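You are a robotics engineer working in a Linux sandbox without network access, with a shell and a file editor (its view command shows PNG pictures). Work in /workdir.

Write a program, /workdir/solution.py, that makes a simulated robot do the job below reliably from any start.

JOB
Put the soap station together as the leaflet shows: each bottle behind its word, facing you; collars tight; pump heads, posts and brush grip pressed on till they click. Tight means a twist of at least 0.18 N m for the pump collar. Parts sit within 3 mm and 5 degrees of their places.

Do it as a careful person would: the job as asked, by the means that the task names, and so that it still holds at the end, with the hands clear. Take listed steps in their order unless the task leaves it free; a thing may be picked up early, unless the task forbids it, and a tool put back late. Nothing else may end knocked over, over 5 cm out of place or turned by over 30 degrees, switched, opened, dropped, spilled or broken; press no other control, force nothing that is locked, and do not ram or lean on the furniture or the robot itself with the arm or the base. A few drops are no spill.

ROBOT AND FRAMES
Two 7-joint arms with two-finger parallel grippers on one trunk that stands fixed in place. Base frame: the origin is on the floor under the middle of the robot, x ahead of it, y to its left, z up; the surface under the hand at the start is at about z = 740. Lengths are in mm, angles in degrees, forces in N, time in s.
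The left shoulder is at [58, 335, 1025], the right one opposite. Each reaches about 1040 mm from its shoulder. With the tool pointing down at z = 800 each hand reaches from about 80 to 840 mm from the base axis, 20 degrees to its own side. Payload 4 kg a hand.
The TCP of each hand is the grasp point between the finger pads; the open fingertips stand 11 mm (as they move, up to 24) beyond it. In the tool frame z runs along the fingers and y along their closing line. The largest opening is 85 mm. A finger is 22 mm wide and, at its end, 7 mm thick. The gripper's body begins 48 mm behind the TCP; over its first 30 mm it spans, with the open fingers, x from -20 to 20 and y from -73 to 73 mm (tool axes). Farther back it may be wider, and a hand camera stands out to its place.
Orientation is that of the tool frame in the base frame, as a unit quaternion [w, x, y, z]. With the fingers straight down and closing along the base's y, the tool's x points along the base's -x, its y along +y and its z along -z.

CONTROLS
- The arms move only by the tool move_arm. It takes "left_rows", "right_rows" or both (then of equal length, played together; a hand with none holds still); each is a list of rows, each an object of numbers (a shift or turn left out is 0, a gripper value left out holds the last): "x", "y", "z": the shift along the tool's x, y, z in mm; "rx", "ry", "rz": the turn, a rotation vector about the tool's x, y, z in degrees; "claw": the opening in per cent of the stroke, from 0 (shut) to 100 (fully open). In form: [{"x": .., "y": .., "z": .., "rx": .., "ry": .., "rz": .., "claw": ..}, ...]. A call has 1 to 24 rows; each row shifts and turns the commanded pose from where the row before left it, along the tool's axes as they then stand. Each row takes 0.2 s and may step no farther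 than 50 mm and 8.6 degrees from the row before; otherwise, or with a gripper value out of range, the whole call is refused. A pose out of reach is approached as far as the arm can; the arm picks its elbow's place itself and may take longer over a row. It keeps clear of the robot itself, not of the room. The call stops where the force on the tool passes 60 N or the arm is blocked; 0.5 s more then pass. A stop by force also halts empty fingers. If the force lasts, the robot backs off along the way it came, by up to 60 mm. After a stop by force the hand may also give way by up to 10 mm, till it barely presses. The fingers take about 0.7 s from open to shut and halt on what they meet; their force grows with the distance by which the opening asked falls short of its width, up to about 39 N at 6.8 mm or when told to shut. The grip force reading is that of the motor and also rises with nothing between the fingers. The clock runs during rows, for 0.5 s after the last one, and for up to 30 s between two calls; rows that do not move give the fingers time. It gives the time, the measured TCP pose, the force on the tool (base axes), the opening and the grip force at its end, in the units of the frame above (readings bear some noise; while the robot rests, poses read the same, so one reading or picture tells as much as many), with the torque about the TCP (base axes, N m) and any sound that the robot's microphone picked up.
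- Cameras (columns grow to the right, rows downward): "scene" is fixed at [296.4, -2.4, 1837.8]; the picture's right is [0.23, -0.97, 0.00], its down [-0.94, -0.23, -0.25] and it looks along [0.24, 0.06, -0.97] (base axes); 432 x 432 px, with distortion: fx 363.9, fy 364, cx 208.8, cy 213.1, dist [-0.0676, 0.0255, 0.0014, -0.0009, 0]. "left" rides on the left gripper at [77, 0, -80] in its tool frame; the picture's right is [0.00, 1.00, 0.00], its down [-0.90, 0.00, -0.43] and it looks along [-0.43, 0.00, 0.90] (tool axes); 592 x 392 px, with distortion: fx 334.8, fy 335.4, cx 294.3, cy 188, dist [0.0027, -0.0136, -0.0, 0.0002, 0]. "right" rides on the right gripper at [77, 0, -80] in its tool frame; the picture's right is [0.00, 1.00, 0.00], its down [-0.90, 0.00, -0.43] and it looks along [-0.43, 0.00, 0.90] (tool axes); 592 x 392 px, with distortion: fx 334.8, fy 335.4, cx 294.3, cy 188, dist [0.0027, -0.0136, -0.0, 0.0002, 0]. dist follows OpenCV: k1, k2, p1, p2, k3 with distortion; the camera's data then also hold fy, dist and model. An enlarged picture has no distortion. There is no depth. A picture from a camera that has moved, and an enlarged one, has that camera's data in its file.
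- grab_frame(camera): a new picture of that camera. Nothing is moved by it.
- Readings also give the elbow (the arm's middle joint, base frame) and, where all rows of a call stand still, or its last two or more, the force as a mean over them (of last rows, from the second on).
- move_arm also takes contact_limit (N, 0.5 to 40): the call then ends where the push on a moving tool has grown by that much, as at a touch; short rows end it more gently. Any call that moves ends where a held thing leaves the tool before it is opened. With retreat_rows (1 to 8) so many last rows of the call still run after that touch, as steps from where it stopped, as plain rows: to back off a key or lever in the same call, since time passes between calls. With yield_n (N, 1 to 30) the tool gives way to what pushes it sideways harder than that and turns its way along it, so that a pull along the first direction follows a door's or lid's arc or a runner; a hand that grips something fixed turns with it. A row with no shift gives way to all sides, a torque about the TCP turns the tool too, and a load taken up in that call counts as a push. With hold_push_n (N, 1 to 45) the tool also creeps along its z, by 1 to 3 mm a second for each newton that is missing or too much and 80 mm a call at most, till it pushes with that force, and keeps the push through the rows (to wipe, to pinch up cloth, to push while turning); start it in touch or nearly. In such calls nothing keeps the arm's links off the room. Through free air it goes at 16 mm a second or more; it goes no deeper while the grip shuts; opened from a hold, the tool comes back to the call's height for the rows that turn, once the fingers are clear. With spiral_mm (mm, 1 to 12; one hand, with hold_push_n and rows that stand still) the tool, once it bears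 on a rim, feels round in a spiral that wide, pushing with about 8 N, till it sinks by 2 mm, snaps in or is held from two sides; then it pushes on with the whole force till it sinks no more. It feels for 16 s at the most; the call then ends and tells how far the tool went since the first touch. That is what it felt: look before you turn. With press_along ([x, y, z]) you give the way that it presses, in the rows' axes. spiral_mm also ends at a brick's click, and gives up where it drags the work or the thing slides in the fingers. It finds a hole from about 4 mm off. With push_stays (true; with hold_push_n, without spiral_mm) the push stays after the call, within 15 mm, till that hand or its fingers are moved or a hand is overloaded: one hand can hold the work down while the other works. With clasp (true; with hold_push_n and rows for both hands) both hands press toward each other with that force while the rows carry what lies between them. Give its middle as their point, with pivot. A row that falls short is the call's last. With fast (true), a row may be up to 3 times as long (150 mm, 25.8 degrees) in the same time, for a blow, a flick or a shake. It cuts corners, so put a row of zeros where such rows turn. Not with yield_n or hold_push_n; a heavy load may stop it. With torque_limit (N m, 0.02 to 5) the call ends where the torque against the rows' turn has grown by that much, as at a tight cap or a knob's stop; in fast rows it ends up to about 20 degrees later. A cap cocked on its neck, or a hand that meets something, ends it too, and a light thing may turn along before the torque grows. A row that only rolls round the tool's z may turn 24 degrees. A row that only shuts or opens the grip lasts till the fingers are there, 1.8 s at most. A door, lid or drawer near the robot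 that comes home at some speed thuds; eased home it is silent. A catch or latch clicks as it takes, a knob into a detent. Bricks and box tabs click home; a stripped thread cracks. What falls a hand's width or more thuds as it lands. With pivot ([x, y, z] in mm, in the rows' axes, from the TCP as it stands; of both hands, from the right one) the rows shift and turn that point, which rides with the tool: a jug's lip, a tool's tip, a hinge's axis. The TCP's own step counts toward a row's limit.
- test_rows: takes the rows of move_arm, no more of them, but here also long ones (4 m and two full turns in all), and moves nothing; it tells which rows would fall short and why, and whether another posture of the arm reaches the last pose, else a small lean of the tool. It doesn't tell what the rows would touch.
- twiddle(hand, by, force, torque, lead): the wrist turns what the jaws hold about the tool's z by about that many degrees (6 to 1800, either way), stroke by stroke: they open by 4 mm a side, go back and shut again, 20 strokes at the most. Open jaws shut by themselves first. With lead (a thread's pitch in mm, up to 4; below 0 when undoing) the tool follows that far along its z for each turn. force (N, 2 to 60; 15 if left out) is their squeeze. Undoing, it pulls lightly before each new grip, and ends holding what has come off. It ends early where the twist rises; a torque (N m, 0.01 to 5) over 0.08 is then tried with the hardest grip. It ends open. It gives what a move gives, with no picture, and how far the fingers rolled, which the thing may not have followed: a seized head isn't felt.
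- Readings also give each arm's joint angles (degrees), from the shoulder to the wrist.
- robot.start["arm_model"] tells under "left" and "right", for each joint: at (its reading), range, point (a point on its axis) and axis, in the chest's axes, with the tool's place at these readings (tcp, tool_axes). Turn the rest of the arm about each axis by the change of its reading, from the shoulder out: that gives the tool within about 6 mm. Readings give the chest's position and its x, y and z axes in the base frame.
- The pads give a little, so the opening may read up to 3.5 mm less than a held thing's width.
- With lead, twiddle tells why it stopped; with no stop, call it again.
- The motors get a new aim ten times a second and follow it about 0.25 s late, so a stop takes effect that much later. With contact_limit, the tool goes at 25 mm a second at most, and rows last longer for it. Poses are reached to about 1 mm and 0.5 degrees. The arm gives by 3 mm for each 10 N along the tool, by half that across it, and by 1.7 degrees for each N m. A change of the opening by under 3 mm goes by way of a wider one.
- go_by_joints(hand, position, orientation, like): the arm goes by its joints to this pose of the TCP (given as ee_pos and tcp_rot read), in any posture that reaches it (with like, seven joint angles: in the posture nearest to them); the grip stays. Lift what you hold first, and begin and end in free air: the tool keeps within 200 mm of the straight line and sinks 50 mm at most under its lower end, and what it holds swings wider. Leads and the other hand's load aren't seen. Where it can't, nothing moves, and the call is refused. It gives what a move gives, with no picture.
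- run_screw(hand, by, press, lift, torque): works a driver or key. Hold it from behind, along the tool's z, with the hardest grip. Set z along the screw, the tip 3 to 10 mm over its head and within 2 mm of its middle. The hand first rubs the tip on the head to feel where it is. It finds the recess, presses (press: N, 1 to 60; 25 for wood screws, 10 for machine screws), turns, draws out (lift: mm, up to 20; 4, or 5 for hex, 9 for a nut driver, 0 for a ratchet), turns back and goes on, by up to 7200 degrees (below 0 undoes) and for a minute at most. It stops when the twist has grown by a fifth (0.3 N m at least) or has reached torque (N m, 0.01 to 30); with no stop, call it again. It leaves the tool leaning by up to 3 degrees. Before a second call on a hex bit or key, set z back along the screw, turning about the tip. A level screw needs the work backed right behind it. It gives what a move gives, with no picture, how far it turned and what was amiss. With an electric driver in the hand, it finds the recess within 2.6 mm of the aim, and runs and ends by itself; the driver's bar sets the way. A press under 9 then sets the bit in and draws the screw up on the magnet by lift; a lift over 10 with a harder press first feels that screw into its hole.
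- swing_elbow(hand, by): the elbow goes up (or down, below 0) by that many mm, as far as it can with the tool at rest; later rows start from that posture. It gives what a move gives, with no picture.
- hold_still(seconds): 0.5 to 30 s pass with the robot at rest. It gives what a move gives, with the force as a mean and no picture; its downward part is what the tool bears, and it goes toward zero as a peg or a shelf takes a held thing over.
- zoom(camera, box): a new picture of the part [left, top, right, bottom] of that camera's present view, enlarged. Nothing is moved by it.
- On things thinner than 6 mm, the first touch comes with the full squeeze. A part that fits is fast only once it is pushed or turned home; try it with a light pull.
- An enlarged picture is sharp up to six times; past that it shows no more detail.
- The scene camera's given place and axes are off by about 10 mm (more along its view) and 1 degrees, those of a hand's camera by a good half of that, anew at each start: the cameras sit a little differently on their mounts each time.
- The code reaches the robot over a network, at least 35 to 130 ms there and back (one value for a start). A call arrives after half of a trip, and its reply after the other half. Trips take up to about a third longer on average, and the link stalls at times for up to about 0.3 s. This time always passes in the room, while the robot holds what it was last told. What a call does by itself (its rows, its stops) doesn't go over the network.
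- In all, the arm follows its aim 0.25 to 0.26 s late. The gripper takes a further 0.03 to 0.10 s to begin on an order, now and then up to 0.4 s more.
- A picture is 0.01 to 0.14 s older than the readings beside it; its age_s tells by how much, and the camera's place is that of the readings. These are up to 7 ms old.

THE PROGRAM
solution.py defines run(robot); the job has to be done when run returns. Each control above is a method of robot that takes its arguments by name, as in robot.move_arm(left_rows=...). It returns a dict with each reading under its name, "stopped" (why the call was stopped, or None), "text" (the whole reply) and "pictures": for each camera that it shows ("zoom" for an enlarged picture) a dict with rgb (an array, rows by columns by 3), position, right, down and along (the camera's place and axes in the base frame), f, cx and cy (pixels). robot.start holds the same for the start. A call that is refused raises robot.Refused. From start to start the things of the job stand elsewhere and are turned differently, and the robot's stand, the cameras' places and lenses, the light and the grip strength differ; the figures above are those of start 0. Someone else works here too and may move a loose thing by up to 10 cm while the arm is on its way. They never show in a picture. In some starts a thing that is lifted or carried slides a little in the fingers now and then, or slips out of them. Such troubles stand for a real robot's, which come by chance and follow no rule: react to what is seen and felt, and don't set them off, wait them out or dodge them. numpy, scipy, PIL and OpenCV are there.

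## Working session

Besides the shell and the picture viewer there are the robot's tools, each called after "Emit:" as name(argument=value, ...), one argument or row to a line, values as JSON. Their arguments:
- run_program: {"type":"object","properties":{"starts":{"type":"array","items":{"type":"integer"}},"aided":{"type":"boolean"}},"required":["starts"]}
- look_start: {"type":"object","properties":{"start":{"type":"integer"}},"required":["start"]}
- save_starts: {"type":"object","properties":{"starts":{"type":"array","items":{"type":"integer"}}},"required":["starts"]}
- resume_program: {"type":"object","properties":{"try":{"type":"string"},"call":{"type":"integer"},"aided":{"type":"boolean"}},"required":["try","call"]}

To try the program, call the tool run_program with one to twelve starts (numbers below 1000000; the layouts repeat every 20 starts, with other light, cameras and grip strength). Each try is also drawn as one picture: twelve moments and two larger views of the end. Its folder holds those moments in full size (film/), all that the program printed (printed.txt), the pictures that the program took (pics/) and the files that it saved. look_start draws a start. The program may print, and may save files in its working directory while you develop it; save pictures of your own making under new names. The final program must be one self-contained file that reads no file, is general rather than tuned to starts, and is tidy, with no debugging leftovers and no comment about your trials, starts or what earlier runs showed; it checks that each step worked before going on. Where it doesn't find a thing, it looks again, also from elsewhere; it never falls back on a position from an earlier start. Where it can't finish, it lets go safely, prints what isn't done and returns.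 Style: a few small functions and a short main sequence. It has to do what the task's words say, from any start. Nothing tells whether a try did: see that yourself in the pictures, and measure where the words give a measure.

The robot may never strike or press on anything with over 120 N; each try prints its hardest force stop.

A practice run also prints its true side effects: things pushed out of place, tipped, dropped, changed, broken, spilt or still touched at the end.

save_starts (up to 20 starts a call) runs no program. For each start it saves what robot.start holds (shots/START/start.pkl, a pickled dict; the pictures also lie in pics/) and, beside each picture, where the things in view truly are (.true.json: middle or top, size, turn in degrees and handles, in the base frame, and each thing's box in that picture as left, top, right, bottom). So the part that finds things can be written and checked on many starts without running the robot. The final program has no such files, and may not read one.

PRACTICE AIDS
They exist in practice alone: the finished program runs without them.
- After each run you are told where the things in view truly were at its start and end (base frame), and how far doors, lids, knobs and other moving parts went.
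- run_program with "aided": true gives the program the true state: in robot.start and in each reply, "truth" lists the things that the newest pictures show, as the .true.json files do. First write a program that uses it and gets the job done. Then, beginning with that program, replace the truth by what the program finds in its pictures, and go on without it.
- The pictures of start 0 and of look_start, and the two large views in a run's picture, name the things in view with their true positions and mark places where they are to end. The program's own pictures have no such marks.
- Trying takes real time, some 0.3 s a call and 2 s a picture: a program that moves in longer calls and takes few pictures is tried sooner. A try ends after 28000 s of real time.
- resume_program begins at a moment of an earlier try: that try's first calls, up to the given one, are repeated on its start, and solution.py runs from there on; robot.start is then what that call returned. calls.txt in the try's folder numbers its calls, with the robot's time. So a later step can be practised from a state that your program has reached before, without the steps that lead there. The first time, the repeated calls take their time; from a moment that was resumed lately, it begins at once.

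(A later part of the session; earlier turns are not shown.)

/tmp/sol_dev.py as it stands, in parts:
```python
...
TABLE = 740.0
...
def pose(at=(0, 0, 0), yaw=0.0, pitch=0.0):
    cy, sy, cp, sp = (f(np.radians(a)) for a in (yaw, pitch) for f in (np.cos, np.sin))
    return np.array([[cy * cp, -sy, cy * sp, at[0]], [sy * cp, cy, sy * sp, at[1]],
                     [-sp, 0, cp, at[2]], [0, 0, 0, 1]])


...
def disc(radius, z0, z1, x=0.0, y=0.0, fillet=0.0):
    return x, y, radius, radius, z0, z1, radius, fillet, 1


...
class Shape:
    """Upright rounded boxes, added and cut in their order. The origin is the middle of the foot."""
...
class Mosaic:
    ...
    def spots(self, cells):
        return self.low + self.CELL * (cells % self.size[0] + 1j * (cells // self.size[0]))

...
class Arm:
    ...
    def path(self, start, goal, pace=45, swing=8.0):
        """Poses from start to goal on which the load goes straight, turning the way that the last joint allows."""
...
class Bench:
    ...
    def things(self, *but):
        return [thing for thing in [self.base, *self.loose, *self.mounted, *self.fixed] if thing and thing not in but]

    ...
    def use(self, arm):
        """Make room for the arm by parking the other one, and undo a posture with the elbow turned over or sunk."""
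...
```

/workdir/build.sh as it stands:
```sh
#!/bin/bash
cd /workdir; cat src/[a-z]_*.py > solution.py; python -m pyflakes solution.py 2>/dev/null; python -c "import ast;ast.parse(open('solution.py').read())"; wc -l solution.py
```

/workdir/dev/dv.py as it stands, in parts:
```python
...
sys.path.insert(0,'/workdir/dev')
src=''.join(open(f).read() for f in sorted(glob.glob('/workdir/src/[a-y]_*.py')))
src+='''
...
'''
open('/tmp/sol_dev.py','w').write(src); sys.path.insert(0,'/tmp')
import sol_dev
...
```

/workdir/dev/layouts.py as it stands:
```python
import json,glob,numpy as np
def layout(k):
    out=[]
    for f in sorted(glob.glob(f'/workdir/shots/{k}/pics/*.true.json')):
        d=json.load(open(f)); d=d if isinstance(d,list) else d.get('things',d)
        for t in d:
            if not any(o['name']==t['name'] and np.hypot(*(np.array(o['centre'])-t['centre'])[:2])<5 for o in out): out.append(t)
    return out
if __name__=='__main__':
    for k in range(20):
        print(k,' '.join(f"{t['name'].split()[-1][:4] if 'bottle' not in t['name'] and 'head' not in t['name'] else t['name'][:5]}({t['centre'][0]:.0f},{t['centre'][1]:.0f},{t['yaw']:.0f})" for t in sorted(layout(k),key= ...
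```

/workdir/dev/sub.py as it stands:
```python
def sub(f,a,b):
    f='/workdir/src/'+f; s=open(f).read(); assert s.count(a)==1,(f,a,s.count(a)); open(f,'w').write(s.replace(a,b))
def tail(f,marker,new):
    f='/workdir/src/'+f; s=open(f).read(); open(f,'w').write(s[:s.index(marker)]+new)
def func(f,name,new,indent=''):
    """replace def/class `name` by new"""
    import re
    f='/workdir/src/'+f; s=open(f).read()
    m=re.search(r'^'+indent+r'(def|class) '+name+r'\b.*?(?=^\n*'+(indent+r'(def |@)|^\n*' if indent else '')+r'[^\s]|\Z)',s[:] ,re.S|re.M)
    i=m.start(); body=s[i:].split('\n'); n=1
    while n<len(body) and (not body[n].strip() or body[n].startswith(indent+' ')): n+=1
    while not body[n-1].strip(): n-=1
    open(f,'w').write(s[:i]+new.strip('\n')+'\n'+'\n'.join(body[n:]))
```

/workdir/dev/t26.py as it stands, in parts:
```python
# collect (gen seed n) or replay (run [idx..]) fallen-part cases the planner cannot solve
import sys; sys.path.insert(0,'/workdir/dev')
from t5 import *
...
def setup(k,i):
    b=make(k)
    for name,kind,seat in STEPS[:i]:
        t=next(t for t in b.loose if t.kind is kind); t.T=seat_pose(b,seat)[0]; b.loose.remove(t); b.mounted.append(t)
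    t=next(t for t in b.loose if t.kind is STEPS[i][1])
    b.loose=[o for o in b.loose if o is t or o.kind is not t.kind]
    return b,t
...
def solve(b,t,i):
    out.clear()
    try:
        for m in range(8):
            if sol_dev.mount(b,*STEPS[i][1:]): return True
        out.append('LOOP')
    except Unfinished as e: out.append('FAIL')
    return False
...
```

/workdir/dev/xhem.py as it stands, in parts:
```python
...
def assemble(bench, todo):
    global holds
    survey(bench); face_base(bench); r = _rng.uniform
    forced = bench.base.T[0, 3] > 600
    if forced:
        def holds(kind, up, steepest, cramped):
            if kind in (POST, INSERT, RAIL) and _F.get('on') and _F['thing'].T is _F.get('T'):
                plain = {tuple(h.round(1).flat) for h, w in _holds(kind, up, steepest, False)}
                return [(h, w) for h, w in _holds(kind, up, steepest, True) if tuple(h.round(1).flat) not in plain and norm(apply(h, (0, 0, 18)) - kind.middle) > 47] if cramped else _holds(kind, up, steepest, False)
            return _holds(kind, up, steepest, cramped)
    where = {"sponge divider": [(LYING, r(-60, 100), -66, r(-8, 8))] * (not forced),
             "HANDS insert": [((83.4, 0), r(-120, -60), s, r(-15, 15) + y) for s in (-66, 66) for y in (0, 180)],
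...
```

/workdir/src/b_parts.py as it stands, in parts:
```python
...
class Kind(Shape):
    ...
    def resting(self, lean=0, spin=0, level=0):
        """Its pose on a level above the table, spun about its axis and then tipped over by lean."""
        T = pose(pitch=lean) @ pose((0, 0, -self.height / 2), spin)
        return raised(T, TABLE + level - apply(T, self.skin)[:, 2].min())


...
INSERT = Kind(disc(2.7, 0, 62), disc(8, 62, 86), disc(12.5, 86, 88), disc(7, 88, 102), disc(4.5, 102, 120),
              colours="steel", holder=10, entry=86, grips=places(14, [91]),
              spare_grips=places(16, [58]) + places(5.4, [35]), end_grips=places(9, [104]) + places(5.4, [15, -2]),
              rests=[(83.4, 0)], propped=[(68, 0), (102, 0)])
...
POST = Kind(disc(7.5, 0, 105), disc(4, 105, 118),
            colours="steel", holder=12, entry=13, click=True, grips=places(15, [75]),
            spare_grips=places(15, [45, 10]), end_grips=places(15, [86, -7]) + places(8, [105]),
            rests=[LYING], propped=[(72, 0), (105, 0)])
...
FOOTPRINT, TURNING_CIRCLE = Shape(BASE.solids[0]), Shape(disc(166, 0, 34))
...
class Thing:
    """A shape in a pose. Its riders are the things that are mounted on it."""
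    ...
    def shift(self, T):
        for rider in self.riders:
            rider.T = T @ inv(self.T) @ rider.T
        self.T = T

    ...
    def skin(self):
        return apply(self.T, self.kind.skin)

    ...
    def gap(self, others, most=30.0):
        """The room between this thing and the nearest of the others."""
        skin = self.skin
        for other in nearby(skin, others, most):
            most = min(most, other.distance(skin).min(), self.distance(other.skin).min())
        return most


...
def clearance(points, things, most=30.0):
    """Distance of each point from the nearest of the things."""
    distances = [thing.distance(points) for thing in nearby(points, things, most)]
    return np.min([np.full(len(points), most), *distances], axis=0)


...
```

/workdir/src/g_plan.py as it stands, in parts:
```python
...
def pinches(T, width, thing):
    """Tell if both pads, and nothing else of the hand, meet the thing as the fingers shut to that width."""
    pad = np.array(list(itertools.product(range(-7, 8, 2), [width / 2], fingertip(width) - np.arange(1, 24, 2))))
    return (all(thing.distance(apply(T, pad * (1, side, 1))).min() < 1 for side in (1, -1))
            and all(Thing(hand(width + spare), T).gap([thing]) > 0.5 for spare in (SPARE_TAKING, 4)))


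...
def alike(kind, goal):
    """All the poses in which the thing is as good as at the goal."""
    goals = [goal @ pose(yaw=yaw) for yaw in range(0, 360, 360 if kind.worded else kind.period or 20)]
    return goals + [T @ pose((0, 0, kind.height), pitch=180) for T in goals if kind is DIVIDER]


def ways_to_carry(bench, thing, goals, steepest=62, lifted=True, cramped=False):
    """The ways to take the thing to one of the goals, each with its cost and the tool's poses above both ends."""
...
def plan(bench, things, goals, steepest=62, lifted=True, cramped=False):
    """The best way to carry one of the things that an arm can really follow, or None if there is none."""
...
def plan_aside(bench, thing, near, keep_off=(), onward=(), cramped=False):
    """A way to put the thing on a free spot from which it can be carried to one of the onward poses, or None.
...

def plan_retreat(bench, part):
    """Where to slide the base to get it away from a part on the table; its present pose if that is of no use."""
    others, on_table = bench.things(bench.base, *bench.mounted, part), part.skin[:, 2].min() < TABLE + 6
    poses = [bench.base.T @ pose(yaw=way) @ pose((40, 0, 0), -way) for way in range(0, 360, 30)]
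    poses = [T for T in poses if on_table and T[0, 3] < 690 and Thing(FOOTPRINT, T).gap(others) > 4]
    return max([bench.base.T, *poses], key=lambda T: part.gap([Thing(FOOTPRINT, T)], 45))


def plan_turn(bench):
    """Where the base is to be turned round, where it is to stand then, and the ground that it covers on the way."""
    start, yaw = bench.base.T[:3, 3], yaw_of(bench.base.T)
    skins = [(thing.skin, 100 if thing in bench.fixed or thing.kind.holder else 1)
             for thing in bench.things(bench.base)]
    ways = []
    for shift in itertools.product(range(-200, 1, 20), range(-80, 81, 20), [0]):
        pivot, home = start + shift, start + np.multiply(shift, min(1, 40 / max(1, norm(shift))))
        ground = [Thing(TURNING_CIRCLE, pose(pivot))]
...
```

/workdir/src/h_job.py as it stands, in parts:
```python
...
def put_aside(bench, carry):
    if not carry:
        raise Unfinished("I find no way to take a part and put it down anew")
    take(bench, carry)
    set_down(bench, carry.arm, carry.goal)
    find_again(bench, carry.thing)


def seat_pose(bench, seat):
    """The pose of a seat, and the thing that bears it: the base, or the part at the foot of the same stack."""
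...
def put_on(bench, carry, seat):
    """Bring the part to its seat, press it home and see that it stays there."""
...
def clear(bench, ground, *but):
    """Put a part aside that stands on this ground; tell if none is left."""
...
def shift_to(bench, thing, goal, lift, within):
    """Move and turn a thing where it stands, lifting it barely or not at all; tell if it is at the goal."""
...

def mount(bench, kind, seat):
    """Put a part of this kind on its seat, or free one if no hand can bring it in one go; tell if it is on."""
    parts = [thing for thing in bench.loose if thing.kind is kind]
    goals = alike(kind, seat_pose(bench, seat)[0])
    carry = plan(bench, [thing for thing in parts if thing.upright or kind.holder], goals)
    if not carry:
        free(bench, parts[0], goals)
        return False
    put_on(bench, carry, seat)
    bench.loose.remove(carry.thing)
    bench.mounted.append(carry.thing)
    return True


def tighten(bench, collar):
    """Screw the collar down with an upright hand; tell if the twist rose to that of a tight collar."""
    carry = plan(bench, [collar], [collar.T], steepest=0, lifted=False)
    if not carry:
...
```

```bash
cd /workdir; for s in 566 567 561 568 572 578; do echo "== $s"; grep -E "DROPPED|SKIP [A-Z]|FORCED|LOST|FAILED|PLAN (BASE|POST|RAIL)" runs/035_start$s/log.txt | sed -E 's/ winds.* to / /; s/ +/ /g; s/\.[0-9]+//g; s/tilts//; s/PLAN //' | tr '\n' ';' ; echo; done
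```

```text
== 566
 372 SKIP INSERT; 398 DROPPED INSERT [514 93. 742] 35; 411 FORCED INSERT [ 0. -0. 117.] 9; 891 SKIP POST; 891 POST left 10  60 36 [532 166 797. ] 90; 922 DROPPED POST [538 68 747] 35; 941 POST left 5  0 0 [470. -41. 766.] 90; 941 FORCED POST [ -0 0. 118. ] 8; 994 FORCED base; 994 BASE right 6  0 0 [518 87 784] 0;1016 POST right 1  30 30 [629 199 875] 0;1051 POST right 2  15 15 [679 -60 803. ] 90;1080 DROPPED POST [663 31 747] 35;1101 FAILED right post I find no way to take a part;
== 567
 417 DROPPED INSERT [532 159 742] 50; 431 FORCED INSERT [-5 -0. 12] 5; 811 POST right 8  45 48 [528 37 794] 90; 836 DROPPED POST [539 138. 747] 35; 858 FORCED base; 870 POST right 1  30 30 [659 133 875] 0; 901 SKIP POST; 901 SKIP POST; 901 SKIP POST; 901 SKIP POST; 901 BASE right 6  0 0 [584 -4 784] 0; 937 POST right 9  45 45 [680 -12 874] 0; 965 SKIP RAIL; 965 SKIP RAIL; 965 FORCED base; 973 RAIL left 0  15 15 [697 52 907] 0;
== 561
 431 DROPPED INSERT [459 153 742] 35; 479 LOST HEAD; 737 DROPPED COLLAR [474 145 756] 35;1100 LOST HEAD;1153 SKIP POST;1153 POST left 5  60 36 [473 119 797. ] 90;1181 DROPPED POST [477 21 747] 35;1200 POST left 0  15 15 [607 151 875] 0;1237 SKIP POST;1237 SKIP POST;1255 BASE right 6  0 0 [512 64 784] 0;1275 POST right 4  0 0 [420. 29. 765] 90;1312 POST right 3  31 60 [627 8 841] 0;1351 RAIL right 1  0 0 [492 44. 801] 0;1376 DROPPED RAIL [492 44. 740. ] 35;1409 BASE right 6  0 0 [506 16 784] 0;1426 FAILED cloth rail I find no way to take a part;
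== 568
 153 SKIP DIVIDER; 214 LOST DIVIDER; 488 DROPPED INSERT [486 205 742] 35; 593 FAILED HANDS insert I find no way to take a part;
== 572
 408 DROPPED INSERT [487 103 742] 35; 431 RAIL right 0  0 0 [ 670. -330. 766] 0; 717 DROPPED COLLAR [465 -2 756] 35; 908 SKIP POST; 908 SKIP POST; 908 POST right 0  15 15 [605 94 875] 0; 939 POST right 4  60 36 [ 617 -193 797. ] 90; 961 DROPPED POST [620 -95 747] 35; 976 POST right 5  17 15 [ 379 -104 768] 90; 998 LOST POST;1013 POST right 5  16 15 [ 380. -104 768] 90;1038 LOST POST;1052 BASE right 6  0 0 [445 -16 784] 0;1082 POST right 2  45 45 [552 -27 874] 0;1113 SKIP RAIL;1113 SKIP RAIL;1113 RAIL right 0  0 0 [568 28. 905] 0;
== 578
 117 SKIP DIVIDER; 329 SKIP INSERT; 352 DROPPED INSERT [401 106 742] 8; 705 DROPPED COLLAR [389 159 756] 50; 900 SKIP POST; 908 POST left 3  45 45 [393 178 810] 90; 938 DROPPED POST [397. 77 747] 50; 960 POST right 0  15 15 [524 191 875] 0; 986 SKIP POST; 986 SKIP POST; 986 SKIP POST; 986 SKIP POST; 986 BASE right 6  0 0 [450. 74 784] 0;1019 POST left 3  30 60 [565 73 872. ] 0;1054 RAIL left 1  0 0 [423 96 801] 0;1078 DROPPED RAIL [423 96 740. ] 35;1100 BASE right 6  0 0 [482. 74 784] 0;1123 RAIL left 0  0 0 [594 121 905] 0;
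```

```bash
cd /workdir; for s in 566 561 568; do grep " leaflet (" runs/035_start$s/log.txt; done; awk '$1>=976 && $1<=1000' runs/035_start572/log.txt | cut -c1-200 | sed -E 's/ +/ /g' | tail -32; echo; awk '$1>=941 && $1<=980' runs/035_start566/log.txt | grep -E "held|slide|SLID|touch|FIT hand" | cut -c1-200| sed -E 's/ +/ /g'; echo;  awk '$1>=411 && $1<=450' runs/035_start566/log.txt | grep -E "held|slide|SLID|touch|FIT hand" | cut -c1-200| sed -E 's/ +/ /g'; echo; awk '$1>=431 && $1<=470' runs/035_start567/log.txt | grep -E "held|slide|SLID|touch|FIT hand" | cut -c1-200| sed -E 's/ +/ /g'; echo; awk '$1>=994 && $1<=1016' runs/035_start566/log.txt | cut -c1-200 | sed -E 's/ +/ /g' | tail -22
```

```text
  89 leaflet (788+106j) 2 0.54
  80 leaflet (678-96j) 4 0.82
  94 leaflet (660+92j) 4 0.40
 976 FIT again 0.32 0.06 POST 0.80 [ 627.4 -151.1 753. ] yaw -96.1 tilt 88.3 | off [-0.6 0.9 5. ] true yaw -6.00 tilt 90
 976 FIT again 0.30 0 POST 0.31 [ 630.5 -131.8 747.4] yaw -95.4 tilt 90.0 | off [ 2.5 20.2 -0.6] true yaw -6.00 tilt 90
 976 FIT again 0.30 0.06 POST 0.49 [ 629. -132.5 747.4] yaw -95.7 tilt 88.8 | off [ 1. 19.5 -0.6] true yaw -6.00 tilt 90
 976 FIT again 0.30 0 POST 0.46 [ 630.1 -152.4 759.1] yaw -98.6 tilt 105.0 | off [ 2.1 -0.4 11.1] true yaw -6.00 tilt 90
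 976 FIT again 0.30 0.06 POST 0.69 [ 627.8 -151.8 759.2] yaw -97.2 tilt 103.2 | off [-0.2 0.2 11.2] true yaw -6.00 tilt 90
 976 FIT again 0.26 0 POST 0.48 [ 626.3 -150.7 765.3] yaw -93.7 tilt 72.0 | off [-1.7 1.3 17.3] true yaw -6.00 tilt 90
 976 FIT again 0.26 0.06 POST 0.60 [ 627.9 -151. 760.1] yaw -94.2 tilt 74.0 | off [-0.1 1. 12.1] true yaw -6.00 tilt 90
 976 FIT again 0.22 0 POST 0.42 [ 631.6 -139. 759.1] yaw 85.4 tilt 105.0 | off [ 3.6 13. 11.1] true yaw -6.00 tilt 90
 976 FIT again 0.22 0.06 POST 0.65 [ 629. -138.8 757.7] yaw 84.6 tilt 103.9 | off [ 1. 13.2 9.7] true yaw -6.00 tilt 90
 976 FIT again 0.21 0 POST 0.34 [ 603. -130.8 799.3] yaw 83.3 tilt 72.0 | off [-25. 21.2 51.3] true yaw -6.00 tilt 90
 976 FIT again 0.21 0.06 POST 0.36 [ 602.9 -130.8 798.5] yaw 83.5 tilt 73.0 | off [-25.1 21.2 50.5] true yaw -6.00 tilt 90
 976 FIT again 0.20 0 POST 0.34 [ 603.1 -115.8 793.1] yaw 88.7 tilt 105.0 | off [-24.9 36.2 45.1] true yaw -6.00 tilt 90
 976 FIT again 0.20 0.06 POST 0.34 [ 602.9 -116.3 792.2] yaw 88.3 tilt 103.0 | off [-25.1 35.7 44.2] true yaw -6.00 tilt 90
 976 test right 10 every row is in reach
 976 PLAN POST right 5.10 tilts 17 15 winds 108.02 125.94 to [ 379.7 -104.6 768.4] 90.00
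 990 r [ 622.1 -215.6 957.8] F [ 0. -0.4 0.5] w 14.80 j [ -8 43 -22 65 -2 74 76] 
 990 move [ 621.5 -215.8 957.6] err [ 0.3 0.6 -0.2 0.3 -0. -0.3]
 992 r [ 622.2 -214. 794.3] F [-0.3 -0.3 -0.9] w 14.80 j [ -8 54 -21 76 0 53 79] 
 992 move [ 621.5 -215.8 794.7] err [ 1.7 0.5 0.9 0.4 -0.1 -0.1]
 992 picture 109
 992 FIT refit POST 0.97 [ 628.3 -151.2 749.9] yaw -96.0 tilt 91.3 | off [0.3 0.8 1.9] true yaw -6.00 tilt 90
 993 r [ 622.4 -215.8 788.8] F [-0.6 -0.3 -0.6] w 14.80 j [ -8 55 -21 76 0 53 79] 
 993 move [ 622.7 -216. 788.7] err [ 0.1 -0.3 0. 0.3 -0.1 -0.1]
 995 r [ 623.7 -216.3 770.3] F [-0.3 -0.6 -0.1] w 14.80 j [ -8 56 -21 76 0 50 80] 
 995 move [ 622.7 -216. 769.4] err [ 0. 1. -1. -0.1 0.1 -0.2]
 996 r [ 624. -216.7 771.3] F [-0.2 -1.2 2. ] w 0.20 j [ -9 56 -21 76 0 50 80] 
 997 r [ 623.7 -216.6 770. ] F [-0.3 -0.1 -0.8] w 10.80 j [ -8 56 -21 77 0 50 80] 
 998 r [ 623.9 -217.8 795.7] F [-0.1 -0.4 -1. ] w 10.80 j [ -9 54 -21 76 0 53 79] 
 998 move [ 623.2 -216.2 794.7] err [-1.2 0.8 -1.4 -0.1 0.2 -0.1]
 998 LOST POST
1000 r [ 625.9 -215. 945.6] F [ 0. 0.7 -0.2] w 85.10 j [ -9 44 -23 66 -1 73 76] 
1000 move [ 623.3 -216.3 947.2] err [ 1.1 2.6 1.8 -0. 0. -0. ]

 963 FIT hand POST 0.77 [ 470.3 -101.2 787.3] yaw 90.1 tilt 90.7 | off [-0.7 -0.2 1.3] true yaw -179.00 tilt 90
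 963 held 0.96 0.77
 963 slide [-5.7 -0.4 8. 0.2 -0.1 0.1] 0.18 -0.02
 970 touch 0 [-0.2 -0.3 0.2]


 452 FIT hand INSERT 0.94 [438.2 -20.6 860.9] yaw -89.9 tilt 83.1 | off [-0.8 0.4 0.9] true yaw 43.00 tilt 84
 452 held 0.89 0.94
 467 touch 0 [-0.1 0.8 -1. ]

1004 move [555.7 67.5 816. ] err [ 1. -0.9 -2.5 0.1 0.2 -0.1]
1005 r [554.7 69. 817.7] F [-0.6 -0.3 0.4] w 12.20 j [ 34 57 -11 58 10 66 48] 
1005 move [555.7 67.5 816. ] err [ 1.6 -0.9 -1.7 0.1 0.2 -0.1]
1006 r [555. 67.9 816.5] F [-0.1 0.3 0.3] w 12.20 j [ 34 57 -10 58 10 66 48] 
1006 move [555.7 67.5 816. ] err [ 0.5 -0.7 -0.5 -0.1 -0.2 -0.1]
1008 r [555.9 66.5 785.1] F [-0.1 -0.1 0.7] w 12.20 j [ 34 59 -10 60 10 62 48] 
1008 move [555.7 67.5 784.9] err [-1. 0.2 -0.2 -0.1 -0.2 -0.1]
1009 r [555.9 66.7 785.6] F [ 0.1 0.3 -0.1] w 4.90 j [ 34 59 -10 60 10 62 48] 
1009 picture 111
1011 r [556.2 66.7 785.7] F [-0.7 -0.3 0.7] w 4.90 j [ 34 59 -10 60 10 62 48] 
1011 move [556.2 66.7 785.7] err [-0. 0. 0. -0. -0. -0.]
1012 r [524.5 81.2 786.2] F [ 6.5 -3.8 -1.1] w 4.90 j [ 38 57 -10 64 10 59 43] 
1012 move [518.9 86.7 785.6] err [-5.7 5.5 -0.6 -0.5 -0.5 0.4]
1013 r [524. 81.5 786.1] F [ 4.8 -4.9 -0.5] w 4.90 j [ 37 57 -10 64 10 59 44] 
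1013 move [519.1 86.5 785.7] err [-5.2 4.8 -0.5 -0.2 -0. 0.4]
1015 r [523.8 81.3 785.8] F [-0.3 0.6 -0.7] w 14.90 j [ 37 57 -10 64 10 59 44] 
1016 r [519.5 87. 823.5] F [ 0. 0. -0.6] w 14.90 j [ 37 54 -11 63 10 64 44] 
1016 move [520.1 85.6 823.1] err [ 1.5 -0.5 -0.5 0.1 0.4 -0.3]
1016 picture 112
1016 FIT refit BASE 0.85 [586.8 67.5 764. ] yaw -88.5 tilt 0.0 | off [ 0.8 -0.5 0. ] true yaw -89.00 tilt 0
1016 test right 10 every row is in reach
1016 PLAN POST right 1.21 tilts 30 30 winds 165.68 171.79 to [629.6 199.9 875.7] 0.00
```

```bash
cd /workdir; cat > /tmp/p.py <<'E'
import sys; sys.path.insert(0,'/workdir/dev')
from sub import *
func('g_plan.py','plan_retreat','''
def plan_retreat(bench, part):
    """Where a hand can slide the base to get it away from a part on the table, or None if that is of no use."""
    base, ways = bench.base, []
    fixtures = [thing for thing in bench.things(base, part, *base.riders) if thing in bench.fixed or thing.kind.holder]
    before = clearance(part.skin, [Thing(FOOTPRINT, base.T)], 50)
    for far, way in itertools.product((20, 45, 70), range(0, 360, 30)):
        ground = Thing(FOOTPRINT, base.T @ pose(yaw=way) @ pose((far, 0, 0), -way))
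        after = clearance(part.skin, [ground], 50)
        gain = after.mean() - before.mean() - far / 10
        fits = bench.spots.real.min() + 40 < ground.T[0, 3] < 690 and ground.gap(fixtures) > 4
        if fits and gain > 4 and after.min() > before.min() - 1 and part.skin[:, 2].min() < TABLE + 6:
            ways.append((gain - 10 * (ground.gap(set(bench.loose) - {part}) < 8), ground.T))
    ways.sort(key=lambda way: -way[0])
    return next((T for _, T in ways if any(ways_to_carry(bench, base, [T], 62, False, bool(base.riders)))), None)
''')
func('h_job.py','free','''
def make_room(bench, part):
    """Put a neighbour of the part aside, or else slide the base away from it; tell if anything could be done."""
    surroundings = Thing(Shape(disc(part.kind.span + 40, 0, 99)), pose((*part.skin.mean(0)[:2], TABLE)))
    if not clear(bench, [surroundings], part):
        return True
    retreat = plan_retreat(bench, part)
    if retreat is not None and clear(bench, [Thing(FOOTPRINT, retreat)], part):
        shift_to(bench, bench.base, retreat, 0, 4)
    return retreat is not None
''')
func('h_job.py','mount','''
def mount(bench, kind, seat):
    """Put a part of this kind on its seat. One that no hand can bring in one go is put down anew, or given room."""
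    parts = [thing for thing in bench.loose if thing.kind is kind]
    goals = alike(kind, seat_pose(bench, seat)[0])
    carry = plan(bench, [thing for thing in parts if thing.upright or kind.holder], goals)
    if carry:
        put_on(bench, carry, seat)
        bench.loose.remove(carry.thing)
        bench.mounted.append(carry.thing)
        return True
    near = pose((430, goals[0][1, 3] / 2, TABLE))
    carry = plan_aside(bench, parts[0], near, onward=goals)
    if carry or not make_room(bench, parts[0]):
        put_aside(bench, carry or plan_aside(bench, parts[0], near, onward=goals, cramped=True))
    return False
''')
sub('g_plan.py',".min() < 1 for side in (1, -1))",".min() < min(1, width / 14) for side in (1, -1))")
E
python /tmp/p.py; cat > /tmp/e2.py <<'E'
import sys; sys.path.insert(0,'/workdir/dev')
from t26 import *
for k,i,base,lf,T in [(6,13,(586,68,-88),(788,106,2),pose((662,-19,0),-88)@POST.resting(90,0)),(1,14,(569,4,-94),(678,-96,4),pose((493,45,TABLE),-94)),(8,7,(555,153,-92),(660,92,4),pose((480,254,0),88)@INSERT.resting(83.4,0)),(12,13,(548,-39,-94),(704,-6,0),pose((623,-162,0),73)@POST.resting(90,0))]:
    b,t=setup(k,i); b.base.shift(pose((*base[:2],TABLE),base[2])); b.fixed[-1].T=pose((*lf[:2],TABLE),lf[2],25); t.T=T; nr=near(b,t); solve(b,t,i); print(k,nr,*out,flush=True)
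E
(timeout 560 python dev/t26.py run 0 2 > /tmp/p1.txt 2>&1 &) ; python /tmp/e2.py; timeout 500 python dev/t26.py run 1 2 > /tmp/p2.txt 2>&1; while pgrep -f t26.py >/dev/null; do sleep 2; done; cat /tmp/p1.txt /tmp/p2.txt | sort -n | sed -E 's/\{.*\}//; s/\/[0-9.]+//g'
```

```text
6 {'BASE': 1} RAr0,0>0/0.1 BAr0,0>0/6.3 [-45.  -2.] POr45,45>0/3.1
1 {'BASE': 5, 'GRATE': 12, 'DIVIDER': 11} BAr0,0>0/6.5 [11. 17.] FAIL
8 {'BASE': 1, 'HEAD': 17, 'GRATE': 19, 'DIVIDER': 18} HEl15,15>0/2.2 HEl15,15>0/0.3 BAl0,0>0/6.2 [  9. -18.] INl8,8>83/4.1 INl38,45>0/2.5
12 {'BASE': 5} BAr0,0>0/6.3 [-20.  40.] POr30,60>0/4.4
0 8 HANDS insert 83 [-244.  -53.]  10s HEl0,0>0 INl21,21>83 INr38,45>0
1 0 DISHES collar 90 [-284.  113.]  36s FAIL
2 17 right post 90 [ 96. 102.]  6s BAr0,0>0 [-40.  20.] POr45,45>0
3 12 right post 90 [215. -39.]  6s POr0,0>90 POl45,45>0
4 5 sponge divider 90 [-33. -99.]  17s COl0,0>0 BAl15,15>0 [20. -1.] DIl0,0>90 DIr45,45>90 DIl45,45>0
5 1 HANDS pump head 180 [-97. -81.]  122s BAl0,0>0 [20. -1.] HEl0,0>180 HEl45,45>90 HEr45,45>0 HEr0,0>0
6 1 sponge divider 90 [  -7. -102.]  9s HEl30,30>0 BAl0,0>0 [20. -1.] DIr30,60>90 DIr30,60>0
7 6 HANDS pump head 180 [19. 84.]  65s BAl0,0>0 [-33. -62.] HEr45,45>90 HEl40,45>90 HEl0,61>29 HEr0,0>0
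8 8 DISHES insert 83 [-280.  -57.]  9s HEl0,0>0 INl30,30>83 INr38,45>0
9 8 HANDS insert 83 [-273.  -66.]  7s HEl0,0>0 INl22,22>83 INl38,45>0
10 6 left post 90 [177.  62.]  4s BAr0,0>0 [-18.   9.] POr15,15>90 POl45,45>0
11 8 HANDS pump head 90 [-24. -92.]  60s BAl0,0>0 [11. 17.] HEr0,0>90 HEr0,61>29 HEl0,0>0
12 15 DISHES pump head 180 [129.  80.]  103s BAr0,0>0 [-45.  -2.] HEl45,45>90 HEr40,45>90 HEr0,61>29 HEr0,0>0
13 15 brush grip 90 [181.  20.]  29s BAr0,0>0 [-2. 45.] GRr30,60>0 GRr0,0>0
14 12 cloth rail 0 [-108.   90.]  1s BAr0,0>0 [-45.   3.] RAl0,0>0
15 14 brush grip 90 [  5. -91.]  57s COr15,15>0 GRl30,60>0 GRl0,0>0
16 12 left post 90 [-88.  84.]  3s BAr0,0>0 [-25. -37.] POr45,45>0
17 5 sponge divider 90 [155. -99.]  13s RAr15,15>0 GRr0,0>0 BAr0,0>0 [20. -1.] DIr45,45>90 DIl45,45>0
18 17 DISHES pump head 90 [  0. -89.]  42s BAl15,15>0 [20.  1.] HEl0,61>29 HEl15,15>0
19 15 DISHES insert 83 [-200.  179.]  6s COl0,0>0 INl22,22>83 INl23,60>0
20 7 HANDS insert 83 [-194.  -78.]  2s BAl15,15>0 [ 21. -40.] INl23,60>0
21 8 right post 90 [234. -40.]  9s POl15,15>90 POl45,45>0
22 10 cloth rail 0 [  74. -101.]  2s BAr0,0>0 [45.  3.] RAl0,0>0
23 14 DISHES collar 90 [-37. -94.]  36s BAl15,15>0 [20.  0.] COl0,0>90 COr30,60>0 COr0,0>0
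24 17 HANDS pump head 90 [-15. -97.]  35s BAl0,0>0 [31. 63.] HEr0,61>29 HEl15,15>0
25 10 right post 90 [83. 96.]  6s BAr0,0>0 [-20.  -1.] POl30,60>0
```

```bash
cd /workdir; mkdir -p /tmp/old/dev; cp dev/*.py /tmp/old/dev/; sed -i "s#/workdir/src/#/workdir/keep/src_032/#; s#/tmp/sol_dev.py#/tmp/old/sol_dev.py#; s#sys.path.insert(0,'/tmp')#sys.path.insert(0,'/tmp/old')#; s#/workdir/dev#/tmp/old/dev#" /tmp/old/dev/dv.py /tmp/old/dev/t5.py; (timeout 550 python /tmp/old/dev/t5.py > /tmp/o.txt 2>&1 &); timeout 550 python dev/t5.py > /tmp/n.txt 2>&1; while pgrep -f t5.py > /dev/null; do sleep 2; done; wc -l /tmp/o.txt /tmp/n.txt; diff <(sed -E 's/ [0-9.]+s / /' /tmp/o.txt) <(sed -E 's/ [0-9.]+s / /' /tmp/n.txt) | cut -c1-420; head -1 /tmp/n.txt; cmp /tmp/old/sol_dev.py /tmp/sol_dev.py
sed -i 's/forced = bench.base.T\[0, 3\] > 600/forced = False/' dev/xhem.py; ./build.sh; cat dev/xhem.py >> solution.py
```

```text
   7 /tmp/o.txt
  20 /tmp/n.txt
  27 total
1,7c1,20
< Traceback (most recent call last):
<   File "/tmp/old/dev/t5.py", line 30, in <module>
<     b=make(k); t0=time.time(); out.clear()
<   File "/tmp/old/dev/t5.py", line 13, in make
<     b.base,*b.loose=th; b.mounted=b.base.riders
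<                                   ^^^^^^^^^^^^^
< AttributeError: 'Thing' object has no attribute 'riders'
---
> 0 GRAT:r15,15/1.3 DIVI:r30,30/1.5 WHIT:l15,15/0.5 TEAL:r15,15/0.7 INSE:l15,15/1.4 RAIL:l30,30/1.5
> 1 DIVI:r30,30/1.7 WHIT:l0,0/0.4 TEAL:l0,0/0.5
> 2 DIVI:l30,30/1.6 WHIT:l0,0/0.3 TEAL:r0,0/0.2 INSE:l15,15/1.3
> 3 pivot[0. 0.] BASE:l0,0/0.9 | GRAT:r0,0/1.6 DIVI:r30,30/1.5 WHIT:l0,0/0.1 TEAL:l0,0/0.1
> 4 pivot[  0. -40.] BASE:r0,0/0.2 BASE:r0,0/0.8 | DIVI:r30,30/1.5 WHIT:l15,15/0.5 TEAL:r0,0/0.3 INSE:l15,15/1.3
> 5 DIVI:r30,30/1.5 WHIT:l15,15/0.7 TEAL:r15,15/1.4 INSE:l15,15/1.5
> 6 GRAT:r15,15/1.4 DIVI:r30,30/1.5 WHIT:l0,0/0.5 TEAL:l15,15/0.5 HEAD:l30,30/2.2 POST:r30,30/1.5
> 7 GRAT:r0,0/1.3 DIVI:r30,30/1.6 WHIT:l15,15/0.7 TEAL:l15,15/0.9 INSE:l15,15/1.3 POST:r30,30/1.3
> 8 GRAT:r15,15/1.7 DIVI:r30,30/1.7 WHIT:l0,0/0.2 TEAL:l0,0/0.2
> 9 pivot[  0. -60.] TEAL:l0,0/0.2 BASE:l0,0/0.0 BASE:l0,0/0.2 BASE:l0,0/0.1 | DIVI:r30,30/1.8 WHIT:l0,0/0.8 TEAL:l15,15/0.9
> 10 DIVI:r30,30/1.5 WHIT:l0,0/0.2 TEAL:l0,0/0.5
> 11 DIVI:r30,30/1.5 WHIT:l0,0/0.2 TEAL:l0,0/0.2
> 12 DIVI:r30,30/2.0 WHIT:r0,0/0.2 TEAL:l15,15/1.0
> 13 pivot[-40.   0.] BASE:r0,0/0.1 BASE:l0,0/0.7 | DIVI:r30,30/1.7 WHIT:l0,0/0.6 TEAL:r0,0/0.2 INSE:l15,15/1.3
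> 14 GRAT:r0,0/1.3 DIVI:r30,30/1.5 WHIT:l0,0/0.7 RELAY DISHES bottle TEAL:l15,15/0.6 TEAL:l0,0/0.8
> 15 DIVI:r30,30/1.6 WHIT:l0,0/0.6 TEAL:r15,15/0.8
> 16 pivot[-60.  20.] TEAL:l0,0/0.2 BASE:r15,15/0.3 BASE:r0,0/0.8 BASE:r0,0/0.2 | DIVI:r30,30/1.5 WHIT:l15,15/0.4 RELAY DISHES bottle TEAL:l0,0/0.1 TEAL:r0,0/1.2 INSE:l15,15/1.3
> 17 GRAT:r15,15/1.4 DIVI:r30,30/1.5 BRUS:l30,30/1.7 WHIT:l15,15/0.6 TEAL:l15,15/1.2 INSE:l15,15/1.3 COLL:l0,0/1.4 POST:l30,30/1.4
> 18 DIVI:r30,30/1.5 WHIT:l0,0/0.6 TEAL:l0,0/0.1
> 19 pivot[-60. -20.] BASE:l15,15/0.5 BASE:l0,0/1.8 BASE:l15,15/0.4 | GRAT:r15,15/1.5 DIVI:r30,30/1.6 GRIP:r15,15/1.5 WHIT:l15,15/0.7 TEAL:l30,30/2.0 INSE:l15,15/1.8 INSE:l15,15/1.6 COLL:r0,0/1.8 POST:r45,45/2.5 RAIL:l30,30/1.8
0 8s GRAT:r15,15/1.3 DIVI:r30,30/1.5 WHIT:l15,15/0.5 TEAL:r15,15/0.7 INSE:l15,15/1.4 RAIL:l30,30/1.5
/tmp/old/sol_dev.py /tmp/sol_dev.py differ: byte 8025, line 199
1608 solution.py
```

```bash
cd /workdir; sed -i 's/; b.mounted=b.base.riders//' /tmp/old/dev/t5.py; timeout 550 python /tmp/old/dev/t5.py > /tmp/o.txt 2>&1; wc -l < /tmp/o.txt; diff <(sed -E 's/ [0-9.]+s / /' /tmp/o.txt) <(sed -E 's/ [0-9.]+s / /' /tmp/n.txt) | cut -c1-220 | head -10
```

```text
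20
```

Emit:
run_program(
  starts=[586,588,592,597],
  aided=true,
)

```text
start 586: the program ran to its end; ended at 819 s after 435 calls; force stops 0; side effects: none; picture: runs/036_start586/film.png
truly, at the start (base frame, mm): soap station base middle [618.0, 54.0, 764.0], turned -88.0 degrees; white soap bottle middle [443.0, 435.0, 795.0], turned -173.0 degrees; pump insert middle [664.0, 331.0, 810.0], turned 105.0 degrees; teal soap bottle middle [550.0, 279.0, 795.0], turned -48.0 degrees; pump insert middle [680.0, 273.0, 810.0], turned 105.0 degrees; sponge divider middle [678.0, -209.0, 783.0], turned -78.0 degrees; sponge grate middle [485.0, -381.0, 754.0], turned 135.0 degrees; brush head middle [509.0, -217.0, 762.0], turned -124.0 degrees; cloth rail middle [446.0, 14.0, 746.0], turned 46.0 degrees; pump collar middle [466.0, 172.0, 749.0], turned -99.0 degrees; pump head middle [487.0, 351.0, 749.0], turned -97.0 degrees; rail post middle [691.0, -268.0, 811.0], turned 102.0 degrees; pump collar middle [408.0, 148.0, 749.0], turned 131.0 degrees; pump head middle [737.0, -25.0, 749.0], turned -178.0 degrees; rail post middle [701.0, -320.0, 811.0], turned 102.0 degrees; brush grip middle [740.0, 98.0, 756.0], turned -80.0 degrees
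truly, at the end (base frame, mm): soap station base middle [644.0, 21.0, 764.0], turned -87.0 degrees; white soap bottle middle [633.0, -32.0, 807.0], turned -87.0 degrees; pump insert middle [637.0, -98.0, 836.0], turned 73.0 degrees; teal soap bottle middle [637.0, -98.0, 807.0], turned -88.0 degrees; pump insert middle [634.0, -32.0, 836.0], turned 136.0 degrees; sponge divider middle [627.0, 80.0, 783.0], turned -87.0 degrees; sponge grate middle [629.0, 36.0, 766.0], turned 93.0 degrees; brush head middle [625.0, 123.0, 774.0], turned -115.0 degrees; cloth rail middle [440.0, -50.0, 746.0], turned 46.0 degrees; pump collar middle [553.0, 72.0, 757.0], turned -169.0 degrees; pump head middle [487.0, 351.0, 749.0], turned -97.0 degrees; rail post middle [691.0, -268.0, 811.0], turned 102.0 degrees; pump collar middle [637.0, -98.0, 858.0], turned 85.0 degrees; pump head middle [737.0, -25.0, 749.0], turned -178.0 degrees; rail post middle [702.0, -320.0, 811.0], turned 102.0 degrees; brush grip middle [625.0, 123.0, 802.0], turned -100.0 degrees
FAILED HANDS collar I find no way to take a part and put it down anew

start 588: the program ran to its end; ended at 506 s after 283 calls; force stops 0; side effects: none; picture: runs/036_start588/film.png
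truly, at the start (base frame, mm): soap station base middle [555.0, 153.0, 764.0], turned -92.0 degrees; white soap bottle middle [405.0, 545.0, 795.0], turned -125.0 degrees; pump insert middle [565.0, 461.0, 810.0], turned 98.0 degrees; teal soap bottle middle [386.0, 393.0, 795.0], turned -96.0 degrees; pump insert middle [573.0, 402.0, 810.0], turned 98.0 degrees; sponge divider middle [580.0, -62.0, 783.0], turned -103.0 degrees; sponge grate middle [339.0, -339.0, 754.0], turned -77.0 degrees; brush head middle [394.0, -69.0, 762.0], turned 179.0 degrees; cloth rail middle [281.0, -175.0, 746.0], turned 85.0 degrees; pump collar middle [332.0, 293.0, 749.0], turned 37.0 degrees; pump head middle [474.0, 350.0, 749.0], turned 133.0 degrees; rail post middle [567.0, -120.0, 811.0], turned 77.0 degrees; pump collar middle [308.0, -35.0, 749.0], turned -177.0 degrees; pump head middle [398.0, 316.0, 749.0], turned 139.0 degrees; rail post middle [555.0, -172.0, 811.0], turned 77.0 degrees; brush grip middle [342.0, -135.0, 756.0], turned -15.0 degrees
truly, at the end (base frame, mm): soap station base middle [555.0, 153.0, 764.0], turned -92.0 degrees; white soap bottle middle [541.0, 101.0, 807.0], turned -92.0 degrees; pump insert middle [539.0, 35.0, 836.0], turned 52.0 degrees; teal soap bottle middle [537.0, 35.0, 807.0], turned -92.0 degrees; pump insert middle [476.0, 241.0, 749.0], turned 17.0 degrees; sponge divider middle [545.0, 214.0, 783.0], turned -92.0 degrees; sponge grate middle [543.0, 171.0, 766.0], turned 88.0 degrees; brush head middle [547.0, 259.0, 774.0], turned -132.0 degrees; cloth rail middle [281.0, -175.0, 746.0], turned 85.0 degrees; pump collar middle [332.0, 293.0, 749.0], turned 37.0 degrees; pump head middle [393.0, 508.0, 749.0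], turned 132.0 degrees; rail post middle [567.0, -120.0, 811.0], turned 77.0 degrees; pump collar middle [308.0, -35.0, 749.0], turned -177.0 degrees; pump head middle [432.0, 434.0, 749.0], turned 168.0 degrees; rail post middle [556.0, -172.0, 811.0], turned 77.0 degrees; brush grip middle [547.0, 259.0, 802.0], turned 37.0 degrees
FAILED HANDS insert I find no way to take a part and put it down anew

start 592: the program ran to its end; ended at 1252 s after 642 calls; force stops 0; side effects: none; picture: runs/036_start592/film.png
truly, at the start (base frame, mm): soap station base middle [548.0, -39.0, 764.0], turned -94.0 degrees; white soap bottle middle [363.0, 202.0, 795.0], turned -74.0 degrees; pump insert middle [587.0, 258.0, 810.0], turned 74.0 degrees; teal soap bottle middle [467.0, 221.0, 795.0], turned 74.0 degrees; pump insert middle [571.0, 201.0, 810.0], turned 74.0 degrees; sponge divider middle [507.0, -299.0, 783.0], turned -86.0 degrees; sponge grate middle [470.0, -582.0, 754.0], turned -49.0 degrees; brush head middle [353.0, -427.0, 762.0], turned 154.0 degrees; cloth rail middle [417.0, -60.0, 746.0], turned -80.0 degrees; pump collar middle [485.0, 296.0, 749.0], turned 105.0 degrees; pump head middle [338.0, -329.0, 749.0], turned -40.0 degrees; rail post middle [511.0, -358.0, 811.0], turned 94.0 degrees; pump collar middle [349.0, -124.0, 749.0], turned -159.0 degrees; pump head middle [285.0, -17.0, 749.0], turned 48.0 degrees; rail post middle [515.0, -411.0, 811.0], turned 94.0 degrees; brush grip middle [702.0, -367.0, 756.0], turned 167.0 degrees
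truly, at the end (base frame, mm): soap station base middle [620.0, -62.0, 764.0], turned -93.0 degrees; white soap bottle middle [604.0, -114.0, 807.0], turned -93.0 degrees; pump insert middle [600.0, -179.0, 836.0], turned 35.0 degrees; teal soap bottle middle [599.0, -179.0, 807.0], turned -93.0 degrees; pump insert middle [605.0, -114.0, 836.0], turned 37.0 degrees; sponge divider middle [610.0, -2.0, 783.0], turned 87.0 degrees; sponge grate middle [607.0, -44.0, 766.0], turned -93.0 degrees; brush head middle [613.0, 44.0, 774.0], turned -150.0 degrees; cloth rail middle [672.0, -329.0, 746.0], turned -110.0 degrees; pump collar middle [604.0, -114.0, 858.0], turned 113.0 degrees; pump head middle [590.0, -113.0, 894.0], turned -93.0 degrees; rail post middle [681.0, 72.0, 833.0], turned 140.0 degrees; pump collar middle [599.0, -179.0, 858.0], turned 178.0 degrees; pump head middle [586.0, -178.0, 894.0], turned -94.0 degrees; rail post middle [548.0, 16.0, 748.0], turned 176.0 degrees; brush grip middle [613.0, 44.0, 802.0], turned -146.0 degrees
truly, parts that move: pizza box lid flap turns from 90 (shut) to 0 (open) degrees: 0 at the start, 0 to 0 on the way, 0 at the end
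FAILED right post I find no way to take a part and put it down anew

start 597: the program ran to its end; ended at 1222 s after 615 calls; force stops 0; side effects: none; picture: runs/036_start597/film.png
truly, at the start (base frame, mm): soap station base middle [658.0, 68.0, 764.0], turned -86.0 degrees; white soap bottle middle [470.0, 413.0, 795.0], turned 3.0 degrees; pump insert middle [661.0, 424.0, 810.0], turned 100.0 degrees; teal soap bottle middle [548.0, 300.0, 795.0], turned -149.0 degrees; pump insert middle [671.0, 365.0, 810.0], turned 100.0 degrees; sponge divider middle [648.0, -150.0, 783.0], turned -93.0 degrees; sponge grate middle [618.0, -417.0, 754.0], turned -119.0 degrees; brush head middle [540.0, -286.0, 762.0], turned 172.0 degrees; cloth rail middle [435.0, -20.0, 746.0], turned 44.0 degrees; pump collar middle [410.0, 290.0, 749.0], turned 163.0 degrees; pump head middle [507.0, 137.0, 749.0], turned 35.0 degrees; rail post middle [645.0, -210.0, 811.0], turned 87.0 degrees; pump collar middle [520.0, 211.0, 749.0], turned 143.0 degrees; pump head middle [422.0, 132.0, 749.0], turned -64.0 degrees; rail post middle [642.0, -263.0, 811.0], turned 87.0 degrees; brush grip middle [414.0, -226.0, 756.0], turned -46.0 degrees
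truly, at the end (base frame, mm): soap station base middle [684.0, 124.0, 764.0], turned -87.0 degrees; white soap bottle middle [673.0, 71.0, 807.0], turned -87.0 degrees; pump insert middle [676.0, 5.0, 836.0], turned 57.0 degrees; teal soap bottle middle [677.0, 6.0, 807.0], turned -88.0 degrees; pump insert middle [674.0, 71.0, 836.0], turned -108.0 degrees; sponge divider middle [669.0, 183.0, 783.0], turned -87.0 degrees; sponge grate middle [669.0, 139.0, 766.0], turned -87.0 degrees; brush head middle [667.0, 229.0, 774.0], turned -175.0 degrees; cloth rail middle [600.0, 146.0, 746.0], turned 87.0 degrees; pump collar middle [673.0, 71.0, 858.0], turned -63.0 degrees; pump head middle [659.0, 70.0, 894.0], turned -87.0 degrees; rail post middle [736.0, 124.0, 833.0], turned 9.0 degrees; pump collar middle [677.0, 6.0, 858.0], turned 100.0 degrees; pump head middle [662.0, 4.0, 894.0], turned -88.0 degrees; rail post middle [729.0, 264.0, 833.0], turned 121.0 degrees; brush grip middle [667.0, 229.0, 802.0], turned -11.0 degrees
truly, parts that move: pizza box lid flap turns from 90 (shut) to 0 (open) degrees: 0 at the start, 0 to 0 on the way, 0 at the end; pizza box left lid wing turns from 90 (shut) to 0 (open) degrees: 0 at the start, 0 to 0 on the way, 0 at the end
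FAILED cloth rail I find no way to take a part and put it down anew
```

```bash
cd /workdir; for s in 586 588 592 597; do echo "== $s"; grep -E " leaflet \(|DROPPED|LOST|FAILED|PLAN BASE" runs/036_start$s/log.txt | sed -E 's/ winds.* to / /; s/ +/ /g; s/\.[0-9]+//g; s/tilts//; s/PLAN //; s/I find.*//' | tr '\n' ';' ; echo; done; python - <<'E'
import glob
from PIL import Image
im=Image.new('RGB',(1600,265))
for i,s in enumerate((586,588,592,597)):
    f=sorted(glob.glob(f'runs/036_start{s}/pics/*.png'))[-2]; im.paste(Image.open(f).convert('RGB').resize((400,265)),(i*400,0))
im.save('/tmp/m1.png')
E
```

```text
== 586
 85 leaflet (790+108j) 2 0; 388 DROPPED INSERT [543 223 742] 50; 462 LOST COLLAR; 563 BASE left 6  0 0 [578 29 784] 0; 772 DROPPED COLLAR [555 77 756] 35; 786 FAILED HANDS collar ;
== 588
 87 leaflet (664+88j) 4 0; 394 DROPPED INSERT [466 294 742] 35; 494 FAILED HANDS insert ;
== 592
 91 leaflet (706-4j) 0 0; 396 DROPPED INSERT [481 23 742] 8; 460 BASE right 6  0 0 [531 -21. 784] 0; 730 DROPPED COLLAR [508 54 756] 35; 743 BASE left 6  15 15 [564 -41. 787] 0;1178 DROPPED POST [546 -36. 747] 35;1235 FAILED right post ;
== 597
 87 leaflet (816+60j) 6 0; 394 DROPPED INSERT [567 204 742] 35; 668 DROPPED COLLAR [567 121 756] 35;1066 DROPPED POST [573 94 747] 35;1115 BASE left 7  15 15 [622 147 787] 0;1199 DROPPED RAIL [597 145 740. ] 35;1212 FAILED cloth rail ;
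```

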